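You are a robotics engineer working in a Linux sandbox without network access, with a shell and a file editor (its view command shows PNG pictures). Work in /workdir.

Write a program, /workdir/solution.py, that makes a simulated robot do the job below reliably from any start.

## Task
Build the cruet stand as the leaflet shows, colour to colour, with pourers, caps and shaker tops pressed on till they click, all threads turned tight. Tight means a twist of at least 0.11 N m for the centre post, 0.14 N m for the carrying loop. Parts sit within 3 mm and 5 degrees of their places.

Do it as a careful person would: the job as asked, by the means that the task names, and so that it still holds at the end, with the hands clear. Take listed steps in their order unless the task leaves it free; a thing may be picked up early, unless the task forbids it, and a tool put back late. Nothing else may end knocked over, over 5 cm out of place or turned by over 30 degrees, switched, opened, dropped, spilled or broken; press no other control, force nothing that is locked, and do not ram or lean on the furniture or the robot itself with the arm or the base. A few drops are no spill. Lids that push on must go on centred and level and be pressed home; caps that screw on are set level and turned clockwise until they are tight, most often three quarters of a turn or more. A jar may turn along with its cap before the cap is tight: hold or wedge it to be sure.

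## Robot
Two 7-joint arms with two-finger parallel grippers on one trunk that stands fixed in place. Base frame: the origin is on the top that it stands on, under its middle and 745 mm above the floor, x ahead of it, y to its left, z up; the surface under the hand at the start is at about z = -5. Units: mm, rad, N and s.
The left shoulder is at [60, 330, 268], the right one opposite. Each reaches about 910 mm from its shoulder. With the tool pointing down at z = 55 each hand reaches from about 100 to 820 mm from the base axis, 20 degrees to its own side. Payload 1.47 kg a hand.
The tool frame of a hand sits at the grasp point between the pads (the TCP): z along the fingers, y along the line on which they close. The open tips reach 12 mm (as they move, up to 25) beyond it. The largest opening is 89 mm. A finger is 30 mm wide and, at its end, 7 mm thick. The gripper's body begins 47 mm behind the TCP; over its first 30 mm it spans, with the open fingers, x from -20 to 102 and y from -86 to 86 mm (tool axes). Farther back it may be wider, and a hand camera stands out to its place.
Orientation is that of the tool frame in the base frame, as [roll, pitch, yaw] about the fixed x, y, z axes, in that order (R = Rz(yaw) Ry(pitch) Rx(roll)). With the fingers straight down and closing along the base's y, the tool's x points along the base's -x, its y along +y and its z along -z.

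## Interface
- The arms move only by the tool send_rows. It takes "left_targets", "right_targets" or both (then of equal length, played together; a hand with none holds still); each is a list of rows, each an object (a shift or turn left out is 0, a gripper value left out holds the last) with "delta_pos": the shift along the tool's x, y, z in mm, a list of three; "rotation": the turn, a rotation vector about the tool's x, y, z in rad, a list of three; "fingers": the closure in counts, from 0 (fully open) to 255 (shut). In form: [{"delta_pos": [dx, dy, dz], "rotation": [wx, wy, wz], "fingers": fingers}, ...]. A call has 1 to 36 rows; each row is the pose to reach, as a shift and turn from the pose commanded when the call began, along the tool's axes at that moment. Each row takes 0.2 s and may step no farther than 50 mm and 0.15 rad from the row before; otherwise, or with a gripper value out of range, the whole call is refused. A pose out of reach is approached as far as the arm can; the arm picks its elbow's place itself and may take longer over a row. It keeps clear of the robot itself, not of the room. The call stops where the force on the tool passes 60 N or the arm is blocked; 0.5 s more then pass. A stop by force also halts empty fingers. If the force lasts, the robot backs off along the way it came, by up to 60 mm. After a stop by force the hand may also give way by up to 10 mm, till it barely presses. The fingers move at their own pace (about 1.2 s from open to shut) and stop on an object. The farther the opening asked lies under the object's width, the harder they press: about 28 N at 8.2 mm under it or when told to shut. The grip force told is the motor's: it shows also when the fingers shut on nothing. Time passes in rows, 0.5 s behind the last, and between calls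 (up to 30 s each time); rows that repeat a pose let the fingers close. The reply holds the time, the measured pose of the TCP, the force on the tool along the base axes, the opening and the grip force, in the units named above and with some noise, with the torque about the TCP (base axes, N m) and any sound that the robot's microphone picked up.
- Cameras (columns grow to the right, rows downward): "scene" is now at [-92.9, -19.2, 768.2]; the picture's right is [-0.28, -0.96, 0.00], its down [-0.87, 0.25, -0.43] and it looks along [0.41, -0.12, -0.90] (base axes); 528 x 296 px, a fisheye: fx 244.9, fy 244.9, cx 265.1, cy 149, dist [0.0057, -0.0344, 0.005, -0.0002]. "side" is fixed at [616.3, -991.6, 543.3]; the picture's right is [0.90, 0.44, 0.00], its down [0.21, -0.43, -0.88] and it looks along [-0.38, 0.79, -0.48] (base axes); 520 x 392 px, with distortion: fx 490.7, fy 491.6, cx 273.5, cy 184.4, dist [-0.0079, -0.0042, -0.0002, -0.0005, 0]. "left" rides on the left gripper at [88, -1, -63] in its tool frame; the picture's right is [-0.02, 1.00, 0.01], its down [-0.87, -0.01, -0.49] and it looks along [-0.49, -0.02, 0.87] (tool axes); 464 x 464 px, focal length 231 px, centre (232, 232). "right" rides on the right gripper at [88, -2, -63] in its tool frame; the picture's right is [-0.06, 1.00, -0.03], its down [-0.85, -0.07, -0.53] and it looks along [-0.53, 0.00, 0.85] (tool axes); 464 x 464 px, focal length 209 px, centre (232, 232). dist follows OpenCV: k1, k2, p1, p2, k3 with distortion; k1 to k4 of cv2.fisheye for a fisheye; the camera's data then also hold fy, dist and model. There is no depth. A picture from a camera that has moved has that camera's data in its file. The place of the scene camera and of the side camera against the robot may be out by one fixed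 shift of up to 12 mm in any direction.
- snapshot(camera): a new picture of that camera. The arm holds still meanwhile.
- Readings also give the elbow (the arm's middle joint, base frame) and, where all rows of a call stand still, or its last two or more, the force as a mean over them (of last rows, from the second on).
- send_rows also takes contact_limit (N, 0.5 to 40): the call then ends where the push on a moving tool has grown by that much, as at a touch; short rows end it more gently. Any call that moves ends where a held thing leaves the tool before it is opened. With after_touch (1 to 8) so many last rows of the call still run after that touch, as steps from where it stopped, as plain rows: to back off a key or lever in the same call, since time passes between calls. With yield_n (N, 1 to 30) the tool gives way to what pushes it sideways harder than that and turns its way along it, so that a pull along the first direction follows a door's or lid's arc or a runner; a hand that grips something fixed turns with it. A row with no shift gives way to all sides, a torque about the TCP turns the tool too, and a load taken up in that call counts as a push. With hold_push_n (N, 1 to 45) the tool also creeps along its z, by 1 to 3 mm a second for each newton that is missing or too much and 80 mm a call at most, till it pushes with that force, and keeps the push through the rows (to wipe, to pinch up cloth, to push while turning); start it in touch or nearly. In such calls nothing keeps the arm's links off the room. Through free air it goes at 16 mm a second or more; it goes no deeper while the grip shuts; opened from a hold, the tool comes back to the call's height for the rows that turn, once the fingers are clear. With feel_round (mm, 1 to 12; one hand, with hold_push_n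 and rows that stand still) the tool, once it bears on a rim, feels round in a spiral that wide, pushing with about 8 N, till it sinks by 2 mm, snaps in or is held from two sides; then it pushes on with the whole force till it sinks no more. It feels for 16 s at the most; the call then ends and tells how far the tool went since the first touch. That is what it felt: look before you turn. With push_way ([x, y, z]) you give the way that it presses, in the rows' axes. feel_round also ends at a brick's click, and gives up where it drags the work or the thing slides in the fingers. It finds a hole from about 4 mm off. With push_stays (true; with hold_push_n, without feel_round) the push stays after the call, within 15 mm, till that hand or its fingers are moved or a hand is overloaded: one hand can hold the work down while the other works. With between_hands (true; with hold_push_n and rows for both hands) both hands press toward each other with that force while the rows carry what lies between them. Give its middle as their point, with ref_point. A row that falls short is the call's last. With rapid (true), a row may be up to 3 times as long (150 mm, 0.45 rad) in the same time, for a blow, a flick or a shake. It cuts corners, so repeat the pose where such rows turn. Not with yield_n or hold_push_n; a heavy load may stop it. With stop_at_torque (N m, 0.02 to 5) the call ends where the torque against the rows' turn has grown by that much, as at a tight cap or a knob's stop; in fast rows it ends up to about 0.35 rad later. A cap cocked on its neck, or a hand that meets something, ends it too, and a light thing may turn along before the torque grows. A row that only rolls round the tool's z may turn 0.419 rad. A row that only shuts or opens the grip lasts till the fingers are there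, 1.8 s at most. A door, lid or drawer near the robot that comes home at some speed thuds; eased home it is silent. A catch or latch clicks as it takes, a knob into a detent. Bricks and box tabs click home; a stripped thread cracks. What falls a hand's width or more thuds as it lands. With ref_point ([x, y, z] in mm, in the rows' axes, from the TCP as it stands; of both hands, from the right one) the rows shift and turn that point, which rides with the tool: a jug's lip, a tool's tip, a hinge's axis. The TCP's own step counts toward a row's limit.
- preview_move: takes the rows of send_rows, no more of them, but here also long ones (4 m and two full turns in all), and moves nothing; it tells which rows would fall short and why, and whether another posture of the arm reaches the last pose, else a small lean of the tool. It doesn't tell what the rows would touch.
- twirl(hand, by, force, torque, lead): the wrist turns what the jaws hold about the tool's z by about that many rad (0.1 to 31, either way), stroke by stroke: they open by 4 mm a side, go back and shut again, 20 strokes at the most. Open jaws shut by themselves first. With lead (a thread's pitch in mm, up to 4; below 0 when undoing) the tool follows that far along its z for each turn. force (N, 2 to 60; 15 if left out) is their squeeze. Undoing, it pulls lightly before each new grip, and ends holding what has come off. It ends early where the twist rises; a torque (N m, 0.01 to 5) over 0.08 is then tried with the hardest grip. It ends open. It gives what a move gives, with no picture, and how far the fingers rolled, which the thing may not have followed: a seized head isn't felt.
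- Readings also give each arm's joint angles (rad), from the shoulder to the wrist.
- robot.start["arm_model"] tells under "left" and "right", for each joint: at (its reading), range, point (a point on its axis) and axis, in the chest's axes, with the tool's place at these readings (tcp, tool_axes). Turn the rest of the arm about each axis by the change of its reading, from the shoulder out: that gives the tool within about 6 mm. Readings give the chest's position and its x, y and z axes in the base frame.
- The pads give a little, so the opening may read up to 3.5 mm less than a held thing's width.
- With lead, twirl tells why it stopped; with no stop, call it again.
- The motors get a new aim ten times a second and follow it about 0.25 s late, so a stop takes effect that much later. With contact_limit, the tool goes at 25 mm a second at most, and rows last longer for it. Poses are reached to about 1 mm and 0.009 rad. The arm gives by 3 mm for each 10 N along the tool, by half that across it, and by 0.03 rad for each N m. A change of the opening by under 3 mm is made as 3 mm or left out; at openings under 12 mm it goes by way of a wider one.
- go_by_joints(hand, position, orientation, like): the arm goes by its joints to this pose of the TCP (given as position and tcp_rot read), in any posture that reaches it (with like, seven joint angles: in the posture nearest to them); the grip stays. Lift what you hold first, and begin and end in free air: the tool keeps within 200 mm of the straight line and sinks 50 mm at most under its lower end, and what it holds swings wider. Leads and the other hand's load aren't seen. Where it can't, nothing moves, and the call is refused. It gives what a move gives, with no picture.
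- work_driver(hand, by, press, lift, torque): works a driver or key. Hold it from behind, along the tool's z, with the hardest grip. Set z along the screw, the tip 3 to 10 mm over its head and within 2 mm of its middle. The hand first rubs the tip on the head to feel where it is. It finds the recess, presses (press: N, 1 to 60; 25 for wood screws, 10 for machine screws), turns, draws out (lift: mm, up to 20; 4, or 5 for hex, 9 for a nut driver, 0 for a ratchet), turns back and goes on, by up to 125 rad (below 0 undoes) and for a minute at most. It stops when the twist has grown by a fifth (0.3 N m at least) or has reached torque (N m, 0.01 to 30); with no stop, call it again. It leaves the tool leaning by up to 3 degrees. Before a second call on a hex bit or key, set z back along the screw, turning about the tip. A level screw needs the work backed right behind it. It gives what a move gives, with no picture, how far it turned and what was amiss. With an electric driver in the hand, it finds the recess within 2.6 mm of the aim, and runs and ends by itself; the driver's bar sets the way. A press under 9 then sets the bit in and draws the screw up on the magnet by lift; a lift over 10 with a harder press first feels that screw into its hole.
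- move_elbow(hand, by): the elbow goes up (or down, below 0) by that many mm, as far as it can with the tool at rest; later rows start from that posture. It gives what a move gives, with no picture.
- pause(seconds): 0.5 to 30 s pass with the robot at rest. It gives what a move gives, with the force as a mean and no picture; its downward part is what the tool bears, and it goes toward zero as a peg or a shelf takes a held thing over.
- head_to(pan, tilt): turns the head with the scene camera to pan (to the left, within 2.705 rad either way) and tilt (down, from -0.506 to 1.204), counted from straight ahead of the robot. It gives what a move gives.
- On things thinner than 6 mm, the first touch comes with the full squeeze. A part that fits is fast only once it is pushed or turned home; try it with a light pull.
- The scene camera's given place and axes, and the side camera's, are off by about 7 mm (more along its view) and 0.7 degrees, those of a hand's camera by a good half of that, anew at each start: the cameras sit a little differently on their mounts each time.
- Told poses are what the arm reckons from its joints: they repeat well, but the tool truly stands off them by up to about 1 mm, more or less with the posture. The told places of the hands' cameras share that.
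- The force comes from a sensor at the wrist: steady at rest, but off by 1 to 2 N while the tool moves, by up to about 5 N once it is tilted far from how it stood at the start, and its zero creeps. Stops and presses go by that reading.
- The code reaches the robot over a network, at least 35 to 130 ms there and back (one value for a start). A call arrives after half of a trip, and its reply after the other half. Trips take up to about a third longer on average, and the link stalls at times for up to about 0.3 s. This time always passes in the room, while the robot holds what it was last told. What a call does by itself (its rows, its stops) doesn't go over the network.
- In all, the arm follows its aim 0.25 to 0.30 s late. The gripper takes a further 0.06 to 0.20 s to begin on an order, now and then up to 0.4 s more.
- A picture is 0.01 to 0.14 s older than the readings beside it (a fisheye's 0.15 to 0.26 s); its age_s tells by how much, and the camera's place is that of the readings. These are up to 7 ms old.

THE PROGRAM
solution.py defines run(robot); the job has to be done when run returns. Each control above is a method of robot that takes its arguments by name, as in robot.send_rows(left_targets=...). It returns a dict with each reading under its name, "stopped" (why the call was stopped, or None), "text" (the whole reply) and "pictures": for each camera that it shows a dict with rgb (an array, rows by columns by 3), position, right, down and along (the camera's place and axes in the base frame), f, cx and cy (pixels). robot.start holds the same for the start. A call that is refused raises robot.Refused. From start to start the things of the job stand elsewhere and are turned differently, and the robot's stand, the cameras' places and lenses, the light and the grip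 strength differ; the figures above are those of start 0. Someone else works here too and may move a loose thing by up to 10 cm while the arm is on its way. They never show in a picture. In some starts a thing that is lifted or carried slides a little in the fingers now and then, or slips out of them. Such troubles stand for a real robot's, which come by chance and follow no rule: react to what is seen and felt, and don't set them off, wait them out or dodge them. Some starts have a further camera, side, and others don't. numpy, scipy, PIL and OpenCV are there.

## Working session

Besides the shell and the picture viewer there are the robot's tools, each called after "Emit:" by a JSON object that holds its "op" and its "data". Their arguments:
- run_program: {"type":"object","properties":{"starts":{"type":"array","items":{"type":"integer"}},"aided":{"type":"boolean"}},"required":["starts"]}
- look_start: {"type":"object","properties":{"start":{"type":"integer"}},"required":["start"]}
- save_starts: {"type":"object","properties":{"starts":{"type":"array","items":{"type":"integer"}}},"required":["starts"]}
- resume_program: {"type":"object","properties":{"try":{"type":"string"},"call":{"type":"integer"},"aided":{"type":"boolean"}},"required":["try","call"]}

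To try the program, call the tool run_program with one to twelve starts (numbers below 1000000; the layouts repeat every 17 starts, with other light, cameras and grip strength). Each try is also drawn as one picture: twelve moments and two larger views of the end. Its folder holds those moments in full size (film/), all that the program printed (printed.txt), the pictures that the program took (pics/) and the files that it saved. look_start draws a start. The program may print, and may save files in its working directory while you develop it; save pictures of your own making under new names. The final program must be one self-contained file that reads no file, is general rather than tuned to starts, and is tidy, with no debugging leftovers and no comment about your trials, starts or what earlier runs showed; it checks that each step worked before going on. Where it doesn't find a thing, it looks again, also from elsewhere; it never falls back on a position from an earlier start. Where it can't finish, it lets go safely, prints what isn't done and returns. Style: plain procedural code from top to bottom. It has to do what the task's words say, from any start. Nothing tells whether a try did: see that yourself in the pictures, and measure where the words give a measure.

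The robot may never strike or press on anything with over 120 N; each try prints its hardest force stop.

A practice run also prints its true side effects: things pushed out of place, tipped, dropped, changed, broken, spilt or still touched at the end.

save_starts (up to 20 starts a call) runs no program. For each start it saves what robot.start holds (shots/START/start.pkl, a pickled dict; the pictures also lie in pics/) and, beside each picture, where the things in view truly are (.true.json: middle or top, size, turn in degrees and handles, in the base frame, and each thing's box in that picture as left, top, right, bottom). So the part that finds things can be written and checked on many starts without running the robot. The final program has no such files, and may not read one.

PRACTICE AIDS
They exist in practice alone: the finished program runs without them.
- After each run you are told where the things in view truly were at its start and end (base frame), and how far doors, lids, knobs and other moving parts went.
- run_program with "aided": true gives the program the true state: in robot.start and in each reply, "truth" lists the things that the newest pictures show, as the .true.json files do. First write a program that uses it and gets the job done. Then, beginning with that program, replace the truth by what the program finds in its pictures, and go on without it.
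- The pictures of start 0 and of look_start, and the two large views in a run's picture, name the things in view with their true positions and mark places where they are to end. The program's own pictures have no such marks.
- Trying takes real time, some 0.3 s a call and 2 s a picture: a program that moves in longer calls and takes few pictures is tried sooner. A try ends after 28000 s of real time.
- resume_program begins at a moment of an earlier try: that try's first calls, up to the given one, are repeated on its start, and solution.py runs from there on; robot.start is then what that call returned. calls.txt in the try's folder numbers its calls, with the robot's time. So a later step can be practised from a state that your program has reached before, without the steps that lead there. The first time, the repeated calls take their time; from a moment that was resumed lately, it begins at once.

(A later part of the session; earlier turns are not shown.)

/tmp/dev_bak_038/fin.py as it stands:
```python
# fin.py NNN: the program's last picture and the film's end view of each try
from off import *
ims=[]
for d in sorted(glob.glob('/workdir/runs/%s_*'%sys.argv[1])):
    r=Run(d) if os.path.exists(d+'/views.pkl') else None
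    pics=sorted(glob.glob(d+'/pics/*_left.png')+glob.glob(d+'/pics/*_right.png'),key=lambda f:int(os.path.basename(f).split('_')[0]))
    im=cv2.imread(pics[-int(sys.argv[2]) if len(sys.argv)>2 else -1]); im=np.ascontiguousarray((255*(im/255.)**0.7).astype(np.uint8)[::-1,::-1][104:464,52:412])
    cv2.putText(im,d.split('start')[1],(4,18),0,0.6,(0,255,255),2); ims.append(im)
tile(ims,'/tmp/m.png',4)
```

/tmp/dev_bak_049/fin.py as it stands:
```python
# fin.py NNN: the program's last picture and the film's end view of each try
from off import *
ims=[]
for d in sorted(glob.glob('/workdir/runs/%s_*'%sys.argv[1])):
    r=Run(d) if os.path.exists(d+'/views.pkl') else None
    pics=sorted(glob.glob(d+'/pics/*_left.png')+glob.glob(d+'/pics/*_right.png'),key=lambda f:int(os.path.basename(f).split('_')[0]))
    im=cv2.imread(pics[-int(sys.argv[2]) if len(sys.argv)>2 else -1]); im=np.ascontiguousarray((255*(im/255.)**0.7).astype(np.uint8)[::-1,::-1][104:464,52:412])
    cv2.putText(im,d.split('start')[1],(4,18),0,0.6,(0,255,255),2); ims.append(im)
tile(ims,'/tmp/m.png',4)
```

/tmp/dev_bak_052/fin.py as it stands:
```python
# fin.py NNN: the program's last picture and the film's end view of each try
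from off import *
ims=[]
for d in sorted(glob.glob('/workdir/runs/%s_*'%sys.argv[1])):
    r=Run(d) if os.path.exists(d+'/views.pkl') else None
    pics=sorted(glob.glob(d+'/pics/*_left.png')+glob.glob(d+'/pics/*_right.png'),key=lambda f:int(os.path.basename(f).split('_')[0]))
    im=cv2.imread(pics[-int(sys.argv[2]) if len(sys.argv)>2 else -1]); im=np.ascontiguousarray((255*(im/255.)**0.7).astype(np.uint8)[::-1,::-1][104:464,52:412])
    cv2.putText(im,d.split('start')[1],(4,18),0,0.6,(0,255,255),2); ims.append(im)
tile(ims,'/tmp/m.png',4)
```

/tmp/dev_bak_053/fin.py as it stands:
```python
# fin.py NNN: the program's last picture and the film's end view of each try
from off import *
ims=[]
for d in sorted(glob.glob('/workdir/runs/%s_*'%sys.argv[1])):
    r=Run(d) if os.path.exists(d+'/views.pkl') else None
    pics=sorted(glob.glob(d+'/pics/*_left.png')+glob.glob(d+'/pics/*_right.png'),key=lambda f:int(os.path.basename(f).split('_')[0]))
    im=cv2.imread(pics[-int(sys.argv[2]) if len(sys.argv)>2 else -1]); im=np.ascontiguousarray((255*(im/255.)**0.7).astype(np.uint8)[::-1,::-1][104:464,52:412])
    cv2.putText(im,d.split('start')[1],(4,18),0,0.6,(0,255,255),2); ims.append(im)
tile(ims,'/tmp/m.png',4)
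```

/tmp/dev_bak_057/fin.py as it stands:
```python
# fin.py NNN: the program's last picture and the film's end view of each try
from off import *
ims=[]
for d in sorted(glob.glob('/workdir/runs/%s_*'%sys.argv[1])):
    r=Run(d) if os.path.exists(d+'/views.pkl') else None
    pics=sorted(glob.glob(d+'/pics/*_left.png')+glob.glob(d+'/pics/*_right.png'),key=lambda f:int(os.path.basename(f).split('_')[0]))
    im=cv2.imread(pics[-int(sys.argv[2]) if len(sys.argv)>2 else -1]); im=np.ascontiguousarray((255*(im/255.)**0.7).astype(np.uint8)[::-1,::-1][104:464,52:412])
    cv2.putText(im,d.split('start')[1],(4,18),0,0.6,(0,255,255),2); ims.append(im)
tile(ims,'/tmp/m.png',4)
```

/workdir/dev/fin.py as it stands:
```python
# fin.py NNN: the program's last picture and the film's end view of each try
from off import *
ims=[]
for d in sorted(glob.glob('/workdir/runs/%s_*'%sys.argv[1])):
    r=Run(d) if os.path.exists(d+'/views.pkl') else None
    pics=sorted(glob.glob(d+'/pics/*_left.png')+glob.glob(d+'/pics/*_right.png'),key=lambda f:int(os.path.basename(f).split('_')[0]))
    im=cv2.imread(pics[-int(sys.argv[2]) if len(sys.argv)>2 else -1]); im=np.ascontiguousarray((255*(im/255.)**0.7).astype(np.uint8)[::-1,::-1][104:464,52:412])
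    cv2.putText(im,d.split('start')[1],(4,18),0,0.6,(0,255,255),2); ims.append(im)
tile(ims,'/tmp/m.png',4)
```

Emit:
{"op": "run_program", "data": {"starts": [430,431,432,433,434,435,436,437,438,441,452,454], "aided": false}}

```text
start 430: the program ran to its end; ended at 1383 s after 845 calls; force stops 0; side effects: none; picture: runs/064_start430/film.png
truly, at the start (base frame, mm): ring plate middle [521.0, 523.0, 8.0], turned 145.0 degrees; wooden sleeve middle [524.0, 183.0, 43.0], turned -19.0 degrees; soy cruet middle [463.0, -35.0, 49.0], turned -61.0 degrees; vinegar cruet middle [397.0, 595.0, 49.0], turned -64.0 degrees; chilli cruet middle [356.0, -241.0, 49.0], turned -68.0 degrees; sesame cruet middle [457.0, -287.0, 49.0], turned 74.0 degrees; pepper shaker middle [354.0, 541.0, 37.0], turned -158.0 degrees; spice shaker middle [540.0, -237.0, 37.0], turned -15.0 degrees; centre post middle [397.0, 324.0, 70.0], turned -78.0 degrees; carrying loop middle [504.0, 235.0, 7.0], turned -106.0 degrees; black pourer middle [313.0, 334.0, 11.0], turned 64.0 degrees; black spout cap middle [202.0, -172.0, 8.0], turned -144.0 degrees; blue pourer middle [203.0, -231.0, 11.0], turned 162.0 degrees; blue spout cap middle [284.0, 495.0, 8.0], turned -144.0 degrees; red pourer middle [57.0, -109.0, 3.0], turned -145.0 degrees; red spout cap middle [135.0, 468.0, 0.0], turned 77.0 degrees
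truly, at the end (base frame, mm): ring plate middle [351.0, 159.0, 50.0], turned 146.0 degrees; wooden sleeve middle [350.0, 159.0, 101.0], turned 11.0 degrees; soy cruet middle [355.0, 218.0, 61.0], turned 126.0 degrees; vinegar cruet middle [405.0, 184.0, 61.0], turned -63.0 degrees; chilli cruet middle [400.0, 126.0, 61.0], turned -180.0 degrees; sesame cruet middle [346.0, 98.0, 61.0], turned -14.0 degrees; pepper shaker middle [298.0, 132.0, 49.0], turned -107.0 degrees; spice shaker middle [301.0, 193.0, 49.0], turned 167.0 degrees; centre post middle [351.0, 159.0, 82.0], turned -130.0 degrees; carrying loop middle [351.0, 159.0, 174.0], turned -19.0 degrees; black pourer middle [355.0, 218.0, 121.0], turned 75.0 degrees; black spout cap middle [355.0, 218.0, 134.0], turned 48.0 degrees; blue pourer middle [405.0, 184.0, 121.0], turned 55.0 degrees; blue spout cap middle [405.0, 184.0, 134.0], turned 63.0 degrees; red pourer middle [400.0, 126.0, 121.0], turned -74.0 degrees; red spout cap middle [400.0, 126.0, 134.0], turned -84.0 degrees
The cruet stand is built.

start 431: the program ran to its end; ended at 1608 s after 1044 calls; force stops 0; side effects: none; picture: runs/064_start431/film.png
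truly, at the start (base frame, mm): ring plate middle [462.0, 125.0, 16.0], turned 65.0 degrees; wooden sleeve middle [460.0, -274.0, 47.0], turned -74.0 degrees; soy cruet middle [479.0, -551.0, 53.0], turned -125.0 degrees; vinegar cruet middle [328.0, -394.0, 53.0], turned -117.0 degrees; chilli cruet middle [498.0, -384.0, 53.0], turned -54.0 degrees; sesame cruet middle [423.0, -312.0, 53.0], turned 159.0 degrees; pepper shaker middle [345.0, 305.0, 41.0], turned 2.0 degrees; spice shaker middle [418.0, 245.0, 41.0], turned -36.0 degrees; centre post middle [378.0, -20.0, 74.0], turned -65.0 degrees; carrying loop middle [518.0, -130.0, 11.0], turned -14.0 degrees; black pourer middle [279.0, -516.0, 15.0], turned -127.0 degrees; black spout cap middle [199.0, 233.0, 12.0], turned 4.0 degrees; blue pourer middle [279.0, 41.0, 15.0], turned 142.0 degrees; blue spout cap middle [147.0, -412.0, 4.0], turned -70.0 degrees; red pourer middle [258.0, 98.0, 15.0], turned -65.0 degrees; red spout cap middle [267.0, 233.0, 12.0], turned -36.0 degrees
truly, at the end (base frame, mm): ring plate middle [325.0, -138.0, 54.0], turned -30.0 degrees; wooden sleeve middle [326.0, -139.0, 105.0], turned -10.0 degrees; soy cruet middle [326.0, -77.0, 65.0], turned -123.0 degrees; vinegar cruet middle [377.0, -107.0, 65.0], turned -8.0 degrees; chilli cruet middle [379.0, -167.0, 65.0], turned -64.0 degrees; sesame cruet middle [326.0, -197.0, 65.0], turned 32.0 degrees; pepper shaker middle [273.0, -167.0, 53.0], turned -93.0 degrees; spice shaker middle [273.0, -107.0, 53.0], turned -157.0 degrees; centre post middle [326.0, -138.0, 86.0], turned -88.0 degrees; carrying loop middle [326.0, -138.0, 178.0], turned -172.0 degrees; black pourer middle [326.0, -77.0, 125.0], turned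 -1.0 degrees; black spout cap middle [326.0, -77.0, 138.0], turned 132.0 degrees; blue pourer middle [377.0, -107.0, 125.0], turned 61.0 degrees; blue spout cap middle [377.0, -107.0, 138.0], turned 69.0 degrees; red pourer middle [379.0, -167.0, 125.0], turned -39.0 degrees; red spout cap middle [379.0, -167.0, 138.0], turned 37.0 degrees
The cruet stand is built.

start 432: the program ran to its end; ended at 1654 s after 1038 calls; force stops 0; side effects: none; picture: runs/064_start432/film.png
truly, at the start (base frame, mm): ring plate middle [459.0, 323.0, 16.0], turned 24.0 degrees; wooden sleeve middle [354.0, -163.0, 46.0], turned 74.0 degrees; soy cruet middle [421.0, -167.0, 53.0], turned 15.0 degrees; vinegar cruet middle [442.0, 460.0, 53.0], turned 101.0 degrees; chilli cruet middle [500.0, -262.0, 53.0], turned -66.0 degrees; sesame cruet middle [332.0, 348.0, 53.0], turned -50.0 degrees; pepper shaker middle [349.0, -357.0, 41.0], turned 137.0 degrees; spice shaker middle [388.0, -232.0, 41.0], turned 63.0 degrees; centre post middle [353.0, 189.0, 73.0], turned -173.0 degrees; carrying loop middle [460.0, 118.0, 11.0], turned -79.0 degrees; black pourer middle [189.0, -326.0, 14.0], turned -131.0 degrees; blue pourer middle [87.0, 223.0, 6.0], turned 74.0 degrees; blue spout cap middle [101.0, -215.0, 3.0], turned -90.0 degrees; red pourer middle [210.0, -392.0, 14.0], turned -150.0 degrees; red spout cap middle [211.0, 386.0, 11.0], turned 112.0 degrees; yellow pourer middle [251.0, 295.0, 21.0], turned -104.0 degrees
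truly, at the end (base frame, mm): ring plate middle [317.0, 33.0, 54.0], turned -32.0 degrees; wooden sleeve middle [317.0, 33.0, 104.0], turned 141.0 degrees; soy cruet middle [320.0, 93.0, 65.0], turned 70.0 degrees; vinegar cruet middle [371.0, 60.0, 65.0], turned 104.0 degrees; chilli cruet middle [368.0, 0.0, 65.0], turned -104.0 degrees; sesame cruet middle [315.0, -26.0, 65.0], turned -131.0 degrees; pepper shaker middle [262.0, 6.0, 53.0], turned -8.0 degrees; spice shaker middle [267.0, 66.0, 53.0], turned 91.0 degrees; centre post middle [317.0, 34.0, 85.0], turned 174.0 degrees; carrying loop middle [317.0, 34.0, 177.0], turned 155.0 degrees; black pourer middle [320.0, 93.0, 124.0], turned 6.0 degrees; black spout cap middle [320.0, 93.0, 137.0], turned 45.0 degrees; blue pourer middle [371.0, 60.0, 124.0], turned 59.0 degrees; blue spout cap middle [371.0, 60.0, 137.0], turned 78.0 degrees; red pourer middle [368.0, 0.0, 124.0], turned -4.0 degrees; red spout cap middle [368.0, 0.0, 137.0], turned -12.0 degrees
The cruet stand is built.

start 433: the program ran to its end; ended at 1549 s after 939 calls; force stops 0; side effects: none; picture: runs/064_start433/film.png
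truly, at the start (base frame, mm): ring plate middle [448.0, 137.0, 21.0], turned -117.0 degrees; wooden sleeve middle [443.0, -79.0, 53.0], turned -69.0 degrees; soy cruet middle [363.0, -499.0, 59.0], turned -80.0 degrees; vinegar cruet middle [332.0, -568.0, 59.0], turned 10.0 degrees; chilli cruet middle [281.0, 105.0, 59.0], turned 94.0 degrees; sesame cruet middle [419.0, -623.0, 59.0], turned -41.0 degrees; pepper shaker middle [332.0, 222.0, 47.0], turned 150.0 degrees; spice shaker middle [399.0, -367.0, 47.0], turned -73.0 degrees; centre post middle [315.0, -62.0, 79.0], turned -119.0 degrees; carrying loop middle [304.0, -382.0, 17.0], turned 139.0 degrees; black pourer middle [159.0, -18.0, 20.0], turned 43.0 degrees; black spout cap middle [121.0, 206.0, 17.0], turned -18.0 degrees; blue pourer middle [248.0, -610.0, 20.0], turned 95.0 degrees; blue spout cap middle [182.0, -414.0, 17.0], turned 162.0 degrees; red pourer middle [233.0, -550.0, 20.0], turned -40.0 degrees; red spout cap middle [77.0, 72.0, 9.0], turned 13.0 degrees
truly, at the end (base frame, mm): ring plate middle [273.0, -182.0, 60.0], turned 92.0 degrees; wooden sleeve middle [272.0, -182.0, 111.0], turned -78.0 degrees; soy cruet middle [271.0, -121.0, 71.0], turned 1.0 degrees; vinegar cruet middle [324.0, -150.0, 71.0], turned 76.0 degrees; chilli cruet middle [326.0, -210.0, 71.0], turned 105.0 degrees; sesame cruet middle [275.0, -243.0, 71.0], turned -138.0 degrees; pepper shaker middle [222.0, -215.0, 59.0], turned -124.0 degrees; spice shaker middle [219.0, -154.0, 59.0], turned 81.0 degrees; centre post middle [272.0, -182.0, 92.0], turned 122.0 degrees; carrying loop middle [272.0, -182.0, 184.0], turned -156.0 degrees; black pourer middle [271.0, -121.0, 131.0], turned 64.0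 degrees; black spout cap middle [271.0, -121.0, 144.0], turned 12.0 degrees; blue pourer middle [324.0, -150.0, 131.0], turned 83.0 degrees; blue spout cap middle [324.0, -150.0, 144.0], turned -4.0 degrees; red pourer middle [326.0, -210.0, 131.0], turned -59.0 degrees; red spout cap middle [326.0, -210.0, 144.0], turned 22.0 degrees
The cruet stand is built.

start 434: the program ran to its end; ended at 1615 s after 996 calls; force stops 0; side effects: none; picture: runs/064_start434/film.png
truly, at the start (base frame, mm): ring plate middle [425.0, 105.0, 19.0], turned -53.0 degrees; wooden sleeve middle [334.0, -311.0, 50.0], turned 48.0 degrees; soy cruet middle [414.0, -572.0, 56.0], turned -60.0 degrees; vinegar cruet middle [374.0, -416.0, 56.0], turned -46.0 degrees; chilli cruet middle [297.0, -336.0, 56.0], turned -118.0 degrees; sesame cruet middle [351.0, 223.0, 56.0], turned -142.0 degrees; pepper shaker middle [248.0, -545.0, 44.0], turned 88.0 degrees; spice shaker middle [414.0, 280.0, 44.0], turned -19.0 degrees; centre post middle [365.0, -7.0, 76.0], turned 9.0 degrees; carrying loop middle [395.0, -307.0, 14.0], turned -166.0 degrees; black pourer middle [121.0, -567.0, 17.0], turned -92.0 degrees; black spout cap middle [253.0, 264.0, 14.0], turned -176.0 degrees; blue pourer middle [124.0, -94.0, 9.0], turned 117.0 degrees; blue spout cap middle [144.0, -448.0, 14.0], turned -34.0 degrees; red pourer middle [156.0, -401.0, 17.0], turned 141.0 degrees; red spout cap middle [187.0, 283.0, 14.0], turned 68.0 degrees
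truly, at the end (base frame, mm): ring plate middle [289.0, -145.0, 57.0], turned -93.0 degrees; wooden sleeve middle [288.0, -145.0, 108.0], turned 76.0 degrees; soy cruet middle [293.0, -86.0, 68.0], turned -12.0 degrees; vinegar cruet middle [341.0, -118.0, 68.0], turned 13.0 degrees; chilli cruet middle [338.0, -179.0, 68.0], turned -109.0 degrees; sesame cruet middle [284.0, -205.0, 68.0], turned 126.0 degrees; pepper shaker middle [233.0, -172.0, 56.0], turned 15.0 degrees; spice shaker middle [238.0, -112.0, 56.0], turned 164.0 degrees; centre post middle [288.0, -145.0, 88.0], turned -10.0 degrees; carrying loop middle [288.0, -145.0, 181.0], turned -94.0 degrees; black pourer middle [293.0, -86.0, 127.0], turned -6.0 degrees; black spout cap middle [293.0, -86.0, 141.0], turned 40.0 degrees; blue pourer middle [341.0, -118.0, 127.0], turned 46.0 degrees; blue spout cap middle [341.0, -118.0, 141.0], turned 92.0 degrees; red pourer middle [338.0, -179.0, 127.0], turned 17.0 degrees; red spout cap middle [338.0, -179.0, 141.0], turned -4.0 degrees
The cruet stand is built.

start 435: the program ran to its end; ended at 1459 s after 904 calls; force stops 0; side effects: none; picture: runs/064_start435/film.png
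truly, at the start (base frame, mm): ring plate middle [449.0, 75.0, 17.0], turned 111.0 degrees; wooden sleeve middle [508.0, -188.0, 48.0], turned -56.0 degrees; soy cruet middle [380.0, -565.0, 54.0], turned -11.0 degrees; vinegar cruet middle [564.0, -589.0, 54.0], turned 141.0 degrees; chilli cruet middle [321.0, 174.0, 54.0], turned -93.0 degrees; sesame cruet middle [668.0, -426.0, 15.0], turned -80.0 degrees; pepper shaker middle [461.0, -378.0, 42.0], turned 100.0 degrees; spice shaker middle [439.0, 239.0, 42.0], turned 138.0 degrees; centre post middle [384.0, -31.0, 74.0], turned 97.0 degrees; carrying loop middle [348.0, -375.0, 12.0], turned 39.0 degrees; black pourer middle [216.0, 5.0, 15.0], turned 156.0 degrees; black spout cap middle [208.0, 124.0, 12.0], turned -179.0 degrees; blue pourer middle [241.0, -453.0, 15.0], turned 81.0 degrees; blue spout cap middle [260.0, 93.0, 12.0], turned 129.0 degrees; red pourer middle [242.0, -605.0, 15.0], turned -35.0 degrees; red spout cap middle [312.0, -561.0, 12.0], turned 162.0 degrees
truly, at the end (base frame, mm): ring plate middle [342.0, -193.0, 55.0], turned 35.0 degrees; wooden sleeve middle [342.0, -194.0, 106.0], turned 48.0 degrees; soy cruet middle [338.0, -133.0, 66.0], turned -125.0 degrees; vinegar cruet middle [391.0, -160.0, 66.0], turned -112.0 degrees; chilli cruet middle [395.0, -220.0, 66.0], turned 63.0 degrees; sesame cruet middle [346.0, -254.0, 66.0], turned 87.0 degrees; pepper shaker middle [292.0, -227.0, 54.0], turned 69.0 degrees; spice shaker middle [287.0, -167.0, 54.0], turned -43.0 degrees; centre post middle [342.0, -194.0, 87.0], turned 71.0 degrees; carrying loop middle [342.0, -194.0, 179.0], turned -38.0 degrees; black pourer middle [338.0, -133.0, 126.0], turned 175.0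 degrees; black spout cap middle [338.0, -133.0, 139.0], turned 48.0 degrees; blue pourer middle [391.0, -160.0, 126.0], turned 63.0 degrees; blue spout cap middle [391.0, -160.0, 139.0], turned 56.0 degrees; red pourer middle [395.0, -220.0, 126.0], turned -55.0 degrees; red spout cap middle [395.0, -220.0, 139.0], turned -82.0 degrees
The cruet stand is built.

start 436: the program ran to its end; ended at 1446 s after 898 calls; force stops 0; side effects: none; picture: runs/064_start436/film.png
truly, at the start (base frame, mm): ring plate middle [494.0, 268.0, 16.0], turned 124.0 degrees; wooden sleeve middle [489.0, -122.0, 47.0], turned 66.0 degrees; soy cruet middle [492.0, -366.0, 53.0], turned -55.0 degrees; vinegar cruet middle [537.0, -285.0, 53.0], turned -60.0 degrees; chilli cruet middle [406.0, 473.0, 53.0], turned 114.0 degrees; sesame cruet middle [302.0, -161.0, 53.0], turned -19.0 degrees; pepper shaker middle [417.0, -308.0, 41.0], turned 140.0 degrees; spice shaker middle [464.0, 433.0, 41.0], turned 103.0 degrees; centre post middle [400.0, 181.0, 74.0], turned -122.0 degrees; carrying loop middle [444.0, -185.0, 11.0], turned -171.0 degrees; black pourer middle [219.0, -173.0, 15.0], turned -103.0 degrees; black spout cap middle [229.0, 453.0, 6.0], turned 169.0 degrees; blue pourer middle [189.0, 195.0, 7.0], turned -112.0 degrees; blue spout cap middle [184.0, -341.0, 12.0], turned 124.0 degrees; red pourer middle [369.0, 370.0, 15.0], turned -173.0 degrees; red spout cap middle [204.0, 364.0, 3.0], turned -102.0 degrees
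truly, at the end (base frame, mm): ring plate middle [342.0, 34.0, 54.0], turned 83.0 degrees; wooden sleeve middle [343.0, 35.0, 105.0], turned 91.0 degrees; soy cruet middle [350.0, 95.0, 65.0], turned 0.0 degrees; vinegar cruet middle [398.0, 58.0, 65.0], turned -144.0 degrees; chilli cruet middle [390.0, -3.0, 65.0], turned 47.0 degrees; sesame cruet middle [335.0, -26.0, 65.0], turned -55.0 degrees; pepper shaker middle [288.0, 10.0, 53.0], turned -74.0 degrees; spice shaker middle [295.0, 71.0, 53.0], turned -78.0 degrees; centre post middle [342.0, 35.0, 86.0], turned -159.0 degrees; carrying loop middle [342.0, 35.0, 178.0], turned -123.0 degrees; black pourer middle [350.0, 95.0, 125.0], turned -29.0 degrees; black spout cap middle [350.0, 95.0, 138.0], turned 75.0 degrees; blue pourer middle [398.0, 58.0, 125.0], turned -75.0 degrees; blue spout cap middle [398.0, 58.0, 138.0], turned -65.0 degrees; red pourer middle [390.0, -3.0, 125.0], turned -88.0 degrees; red spout cap middle [390.0, -3.0, 138.0], turned 178.0 degrees
The cruet stand is built.

start 437: the program ran to its end; ended at 1522 s after 988 calls; force stops 0; side effects: none; picture: runs/064_start437/film.png
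truly, at the start (base frame, mm): ring plate middle [457.0, 140.0, 14.0], turned -156.0 degrees; wooden sleeve middle [480.0, -91.0, 45.0], turned -35.0 degrees; soy cruet middle [360.0, 392.0, 12.0], turned 6.0 degrees; vinegar cruet middle [658.0, -431.0, 12.0], turned 94.0 degrees; chilli cruet middle [435.0, 251.0, 51.0], turned -126.0 degrees; sesame cruet middle [488.0, -565.0, 51.0], turned -158.0 degrees; pepper shaker middle [538.0, -323.0, 39.0], turned -154.0 degrees; spice shaker middle [491.0, -470.0, 39.0], turned -3.0 degrees; centre post middle [371.0, 30.0, 72.0], turned 153.0 degrees; carrying loop middle [508.0, -251.0, 9.0], turned 16.0 degrees; black pourer middle [116.0, -515.0, 5.0], turned -64.0 degrees; black spout cap middle [117.0, 169.0, 2.0], turned -76.0 degrees; blue pourer middle [119.0, 23.0, 5.0], turned -73.0 degrees; blue spout cap middle [332.0, -448.0, 10.0], turned -11.0 degrees; red pourer middle [167.0, -581.0, 5.0], turned 166.0 degrees; red spout cap middle [211.0, 189.0, 10.0], turned -50.0 degrees
truly, at the end (base frame, mm): ring plate middle [341.0, -130.0, 52.0], turned -150.0 degrees; wooden sleeve middle [341.0, -130.0, 103.0], turned -7.0 degrees; soy cruet middle [341.0, -70.0, 63.0], turned 141.0 degrees; vinegar cruet middle [393.0, -100.0, 63.0], turned -59.0 degrees; chilli cruet middle [392.0, -159.0, 63.0], turned -175.0 degrees; sesame cruet middle [341.0, -189.0, 63.0], turned 47.0 degrees; pepper shaker middle [289.0, -159.0, 51.0], turned 42.0 degrees; spice shaker middle [289.0, -100.0, 51.0], turned 126.0 degrees; centre post middle [340.0, -130.0, 84.0], turned 149.0 degrees; carrying loop middle [340.0, -130.0, 176.0], turned 145.0 degrees; black pourer middle [341.0, -70.0, 123.0], turned 85.0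 degrees; black spout cap middle [341.0, -70.0, 136.0], turned 39.0 degrees; blue pourer middle [393.0, -100.0, 123.0], turned -26.0 degrees; blue spout cap middle [393.0, -100.0, 136.0], turned -45.0 degrees; red pourer middle [392.0, -159.0, 123.0], turned -45.0 degrees; red spout cap middle [392.0, -159.0, 136.0], turned -8.0 degrees
The cruet stand is built.

start 438: the program ran to its end; ended at 1587 s after 999 calls; force stops 0; side effects: none; picture: runs/064_start438/film.png
truly, at the start (base frame, mm): ring plate middle [442.0, 616.0, 12.0], turned -41.0 degrees; wooden sleeve middle [524.0, 105.0, 44.0], turned -11.0 degrees; soy cruet middle [304.0, 564.0, 50.0], turned -2.0 degrees; vinegar cruet middle [442.0, 101.0, 50.0], turned 89.0 degrees; chilli cruet middle [455.0, 43.0, 50.0], turned -142.0 degrees; sesame cruet middle [507.0, -149.0, 50.0], turned 136.0 degrees; pepper shaker middle [335.0, 44.0, 38.0], turned 61.0 degrees; spice shaker middle [281.0, 708.0, 38.0], turned -162.0 degrees; centre post middle [340.0, 449.0, 71.0], turned 104.0 degrees; carrying loop middle [498.0, 379.0, 8.0], turned 72.0 degrees; black pourer middle [256.0, -165.0, 12.0], turned -158.0 degrees; black spout cap middle [99.0, 565.0, 1.0], turned -172.0 degrees; blue pourer middle [173.0, 453.0, 12.0], turned 93.0 degrees; blue spout cap middle [179.0, -107.0, 1.0], turned 113.0 degrees; red pourer middle [230.0, 27.0, 12.0], turned 136.0 degrees; red spout cap middle [33.0, 567.0, 1.0], turned -86.0 degrees
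truly, at the end (base frame, mm): ring plate middle [312.0, 277.0, 51.0], turned 155.0 degrees; wooden sleeve middle [311.0, 276.0, 102.0], turned 22.0 degrees; soy cruet middle [307.0, 337.0, 62.0], turned 77.0 degrees; vinegar cruet middle [361.0, 312.0, 62.0], turned 50.0 degrees; chilli cruet middle [366.0, 253.0, 62.0], turned 142.0 degrees; sesame cruet middle [318.0, 217.0, 62.0], turned 83.0 degrees; pepper shaker middle [262.0, 243.0, 50.0], turned 8.0 degrees; spice shaker middle [256.0, 301.0, 50.0], turned -57.0 degrees; centre post middle [312.0, 277.0, 83.0], turned 18.0 degrees; carrying loop middle [312.0, 277.0, 175.0], turned -54.0 degrees; black pourer middle [307.0, 337.0, 122.0], turned 25.0 degrees; black spout cap middle [307.0, 337.0, 135.0], turned 35.0 degrees; blue pourer middle [361.0, 312.0, 122.0], turned -34.0 degrees; blue spout cap middle [361.0, 312.0, 135.0], turned -133.0 degrees; red pourer middle [366.0, 253.0, 122.0], turned -53.0 degrees; red spout cap middle [366.0, 253.0, 135.0], turned 26.0 degrees
The cruet stand is built.

start 441: the program ran to its end; ended at 1680 s after 999 calls; force stops 0; side effects: none; picture: runs/064_start441/film.png
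truly, at the start (base frame, mm): ring plate middle [461.0, 69.0, 20.0], turned 46.0 degrees; wooden sleeve middle [311.0, -376.0, 51.0], turned 161.0 degrees; soy cruet middle [465.0, -487.0, 57.0], turned 105.0 degrees; vinegar cruet middle [315.0, -526.0, 57.0], turned -11.0 degrees; chilli cruet middle [354.0, 260.0, 57.0], turned 112.0 degrees; sesame cruet middle [317.0, 189.0, 57.0], turned 104.0 degrees; pepper shaker middle [440.0, -427.0, 45.0], turned -27.0 degrees; spice shaker middle [380.0, -485.0, 45.0], turned 44.0 degrees; centre post middle [344.0, -9.0, 78.0], turned 82.0 degrees; carrying loop middle [455.0, -220.0, 15.0], turned 63.0 degrees; black spout cap middle [165.0, 242.0, 7.0], turned 113.0 degrees; blue pourer middle [180.0, 51.0, 19.0], turned -138.0 degrees; blue spout cap middle [81.0, -576.0, 7.0], turned 99.0 degrees; red pourer middle [125.0, -522.0, 19.0], turned 133.0 degrees; red spout cap middle [246.0, -390.0, 16.0], turned -160.0 degrees; yellow pourer middle [121.0, 78.0, 11.0], turned 136.0 degrees
truly, at the end (base frame, mm): ring plate middle [281.0, -170.0, 58.0], turned 84.0 degrees; wooden sleeve middle [280.0, -170.0, 109.0], turned -120.0 degrees; soy cruet middle [286.0, -110.0, 69.0], turned -153.0 degrees; vinegar cruet middle [336.0, -146.0, 69.0], turned 80.0 degrees; chilli cruet middle [330.0, -205.0, 69.0], turned 62.0 degrees; sesame cruet middle [275.0, -230.0, 69.0], turned -33.0 degrees; pepper shaker middle [225.0, -194.0, 57.0], turned 123.0 degrees; spice shaker middle [231.0, -135.0, 57.0], turned -165.0 degrees; centre post middle [281.0, -170.0, 90.0], turned 17.0 degrees; carrying loop middle [281.0, -170.0, 182.0], turned -11.0 degrees; black pourer middle [286.0, -110.0, 129.0], turned -69.0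 degrees; black spout cap middle [286.0, -110.0, 142.0], turned -63.0 degrees; blue pourer middle [336.0, -146.0, 129.0], turned -37.0 degrees; blue spout cap middle [336.0, -146.0, 142.0], turned -31.0 degrees; red pourer middle [330.0, -205.0, 129.0], turned -35.0 degrees; red spout cap middle [330.0, -205.0, 142.0], turned 29.0 degrees
The cruet stand is built.

start 452: the program ran to its end; ended at 1576 s after 956 calls; force stops 0; side effects: none; picture: runs/064_start452/film.png
truly, at the start (base frame, mm): ring plate middle [449.0, 75.0, 17.0], turned 111.0 degrees; wooden sleeve middle [508.0, -188.0, 48.0], turned -56.0 degrees; soy cruet middle [380.0, -565.0, 54.0], turned -11.0 degrees; vinegar cruet middle [564.0, -589.0, 54.0], turned 141.0 degrees; chilli cruet middle [321.0, 174.0, 54.0], turned -93.0 degrees; sesame cruet middle [661.0, -432.0, 15.0], turned -85.0 degrees; pepper shaker middle [461.0, -378.0, 42.0], turned 100.0 degrees; spice shaker middle [439.0, 239.0, 42.0], turned 138.0 degrees; centre post middle [384.0, -31.0, 74.0], turned 97.0 degrees; carrying loop middle [348.0, -375.0, 12.0], turned 39.0 degrees; black pourer middle [216.0, 5.0, 15.0], turned 156.0 degrees; black spout cap middle [208.0, 124.0, 12.0], turned -179.0 degrees; blue pourer middle [241.0, -453.0, 15.0], turned 81.0 degrees; blue spout cap middle [260.0, 93.0, 12.0], turned 129.0 degrees; red pourer middle [242.0, -605.0, 15.0], turned -35.0 degrees; red spout cap middle [312.0, -561.0, 12.0], turned 162.0 degrees
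truly, at the end (base frame, mm): ring plate middle [343.0, -193.0, 55.0], turned 34.0 degrees; wooden sleeve middle [343.0, -194.0, 106.0], turned -11.0 degrees; soy cruet middle [338.0, -135.0, 66.0], turned -119.0 degrees; vinegar cruet middle [392.0, -160.0, 66.0], turned -99.0 degrees; chilli cruet middle [396.0, -220.0, 66.0], turned 68.0 degrees; sesame cruet middle [346.0, -254.0, 66.0], turned 86.0 degrees; pepper shaker middle [293.0, -228.0, 54.0], turned -16.0 degrees; spice shaker middle [289.0, -166.0, 54.0], turned -70.0 degrees; centre post middle [343.0, -194.0, 87.0], turned 65.0 degrees; carrying loop middle [343.0, -194.0, 179.0], turned 11.0 degrees; black pourer middle [338.0, -135.0, 126.0], turned 56.0 degrees; black spout cap middle [338.0, -135.0, 139.0], turned 58.0 degrees; blue pourer middle [392.0, -160.0, 126.0], turned 62.0 degrees; blue spout cap middle [392.0, -160.0, 139.0], turned 69.0 degrees; red pourer middle [396.0, -220.0, 126.0], turned -55.0 degrees; red spout cap middle [396.0, -220.0, 139.0], turned -82.0 degrees
The cruet stand is built.

start 454: the program ran to its end; ended at 1861 s after 1110 calls; force stops 0; side effects: none; picture: runs/064_start454/film.png
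truly, at the start (base frame, mm): ring plate middle [457.0, 140.0, 14.0], turned -156.0 degrees; wooden sleeve middle [480.0, -91.0, 45.0], turned -35.0 degrees; soy cruet middle [362.0, 389.0, 12.0], turned 5.0 degrees; vinegar cruet middle [666.0, -431.0, 12.0], turned 94.0 degrees; chilli cruet middle [435.0, 251.0, 51.0], turned -126.0 degrees; sesame cruet middle [488.0, -565.0, 51.0], turned -158.0 degrees; pepper shaker middle [538.0, -323.0, 39.0], turned -154.0 degrees; spice shaker middle [491.0, -470.0, 39.0], turned -3.0 degrees; centre post middle [371.0, 30.0, 72.0], turned 153.0 degrees; carrying loop middle [508.0, -251.0, 9.0], turned 16.0 degrees; black pourer middle [116.0, -515.0, 5.0], turned -64.0 degrees; black spout cap middle [117.0, 169.0, 2.0], turned -76.0 degrees; blue pourer middle [119.0, 23.0, 5.0], turned -73.0 degrees; blue spout cap middle [332.0, -448.0, 10.0], turned -11.0 degrees; red pourer middle [167.0, -581.0, 5.0], turned 166.0 degrees; red spout cap middle [211.0, 189.0, 10.0], turned -50.0 degrees
truly, at the end (base frame, mm): ring plate middle [335.0, -133.0, 52.0], turned -147.0 degrees; wooden sleeve middle [335.0, -132.0, 103.0], turned -51.0 degrees; soy cruet middle [331.0, -73.0, 63.0], turned 145.0 degrees; vinegar cruet middle [385.0, -98.0, 63.0], turned -57.0 degrees; chilli cruet middle [388.0, -159.0, 63.0], turned -169.0 degrees; sesame cruet middle [339.0, -193.0, 63.0], turned 86.0 degrees; pepper shaker middle [285.0, -166.0, 51.0], turned 41.0 degrees; spice shaker middle [282.0, -106.0, 51.0], turned -164.0 degrees; centre post middle [335.0, -132.0, 84.0], turned 160.0 degrees; carrying loop middle [335.0, -132.0, 176.0], turned -173.0 degrees; black pourer middle [331.0, -73.0, 123.0], turned 67.0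 degrees; black spout cap middle [331.0, -73.0, 136.0], turned -156.0 degrees; blue pourer middle [385.0, -98.0, 123.0], turned -11.0 degrees; blue spout cap middle [385.0, -98.0, 136.0], turned 4.0 degrees; red pourer middle [388.0, -159.0, 123.0], turned -58.0 degrees; red spout cap middle [388.0, -159.0, 136.0], turned -16.0 degrees
The cruet stand is built.
```

```bash
cd /workdir; ls; ls dev; cat dev/final.sh; ls -d */064* 2>/dev/null | head -20
```

```text
__pycache__
dev
pics
runs
shots
solution.py
start0
bases.pkl
build.sh
c1.py
c2.py
c3.py
c4.py
c5.py
c6.py
c7.py
c8.py
c9.py
cr.py
d1.py
d10.py
d11.py
d12.py
d13.py
d14.py
d15.py
d16.py
d17.py
d18.py
d19.py
d2.py
d20.py
d21.py
d3.py
d30.py
d31.py
d32.py
d4.py
d5.py
d6.py
d7.py
d8.py
d9.py
devlog.py
devres.py
ds.py
e1.py
e10.py
e11.py
e12.py
e13.py
e14.py
e15.py
e16.py
e17.py
e18.py
e2.py
e3.py
e4.py
e5.py
e6.py
e7.py
e8.py
e9.py
ed.py
explib.py
fin.py
final.sh
g1.py
g2.py
g3.py
g4.py
g5.py
h1.py
h10.py
h2.py
h3.py
h4.py
h5.py
h6.py
h7.py
h8.py
h9.py
k1.py
k10.py
k2.py
k3.py
k4.py
k5.py
k6.py
k7.py
k8.py
k9.py
kin.py
l1.py
lg
lq
ls1
ls2
mont.py
names.py
ob.py
off.py
ov.py
p1_head.py
p2_arm.py
p3_eye.py
p4_shape.py
p5_parts.py
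p6_survey.py
p7_grip.py
p8_job.py
p9_run.py
pc.py
r1.py
r2.py
res.sh
s1.py
s2.py
s3.py
s4.py
s5.py
sv.py
t1.py
t2.py
t3.py
t4.py
t5.py
t6.py
t7.py
t8.py
truth.py
v1.py
vis.py
w1.py
w2.py
w3.py
x.py
#!/bin/bash
# final.sh: the program without its DEV lines -> ../solution.py
cd /workdir/dev
(cat p1_head.py p[2-8]_*.py; printf '\n\n'; cat p9_run.py) | grep -v '# DEV$' | python -c "
import sys,re
sys.stdout.write(re.sub(r'\n{4,}','\n\n\n',sys.stdin.read()))" > ../solution.py
python names.py ../solution.py; python -m py_compile ../solution.py; wc -l ../solution.py; grep -n "log(\|DEV\|note" ../solution.py
runs/064_start430
runs/064_start431
runs/064_start432
runs/064_start433
runs/064_start434
runs/064_start435
runs/064_start436
runs/064_start437
runs/064_start438
runs/064_start441
runs/064_start452
runs/064_start454
```

```bash
cd /workdir/dev; python fin.py 064 1; cat ls2
```

```text
#!/bin/bash
# only the attempts that are not plain
./ls1 "$@" | python -c "
import sys,re
for l in sys.stdin:
    l=l.rstrip()
    l=re.sub(r'STOP\(the torque[^)]*\)','TQ',l)
    plain=re.match(r'^\d+ [a-z ]+ 0: M0\.[4-9]\d? <[^>]*> S0\.[3-9]\d? H\S+ H\S+ (\{stud [5-8]\.\d\} )?(\*snap )?p-?[0-5]( TQ( t\.\d+){1,8})?( PRESS)?( \*snap)? I0\.[4-9]\d? \[[^\]]*\]$',l)
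    if l and not plain: print(l[:330])
"
```

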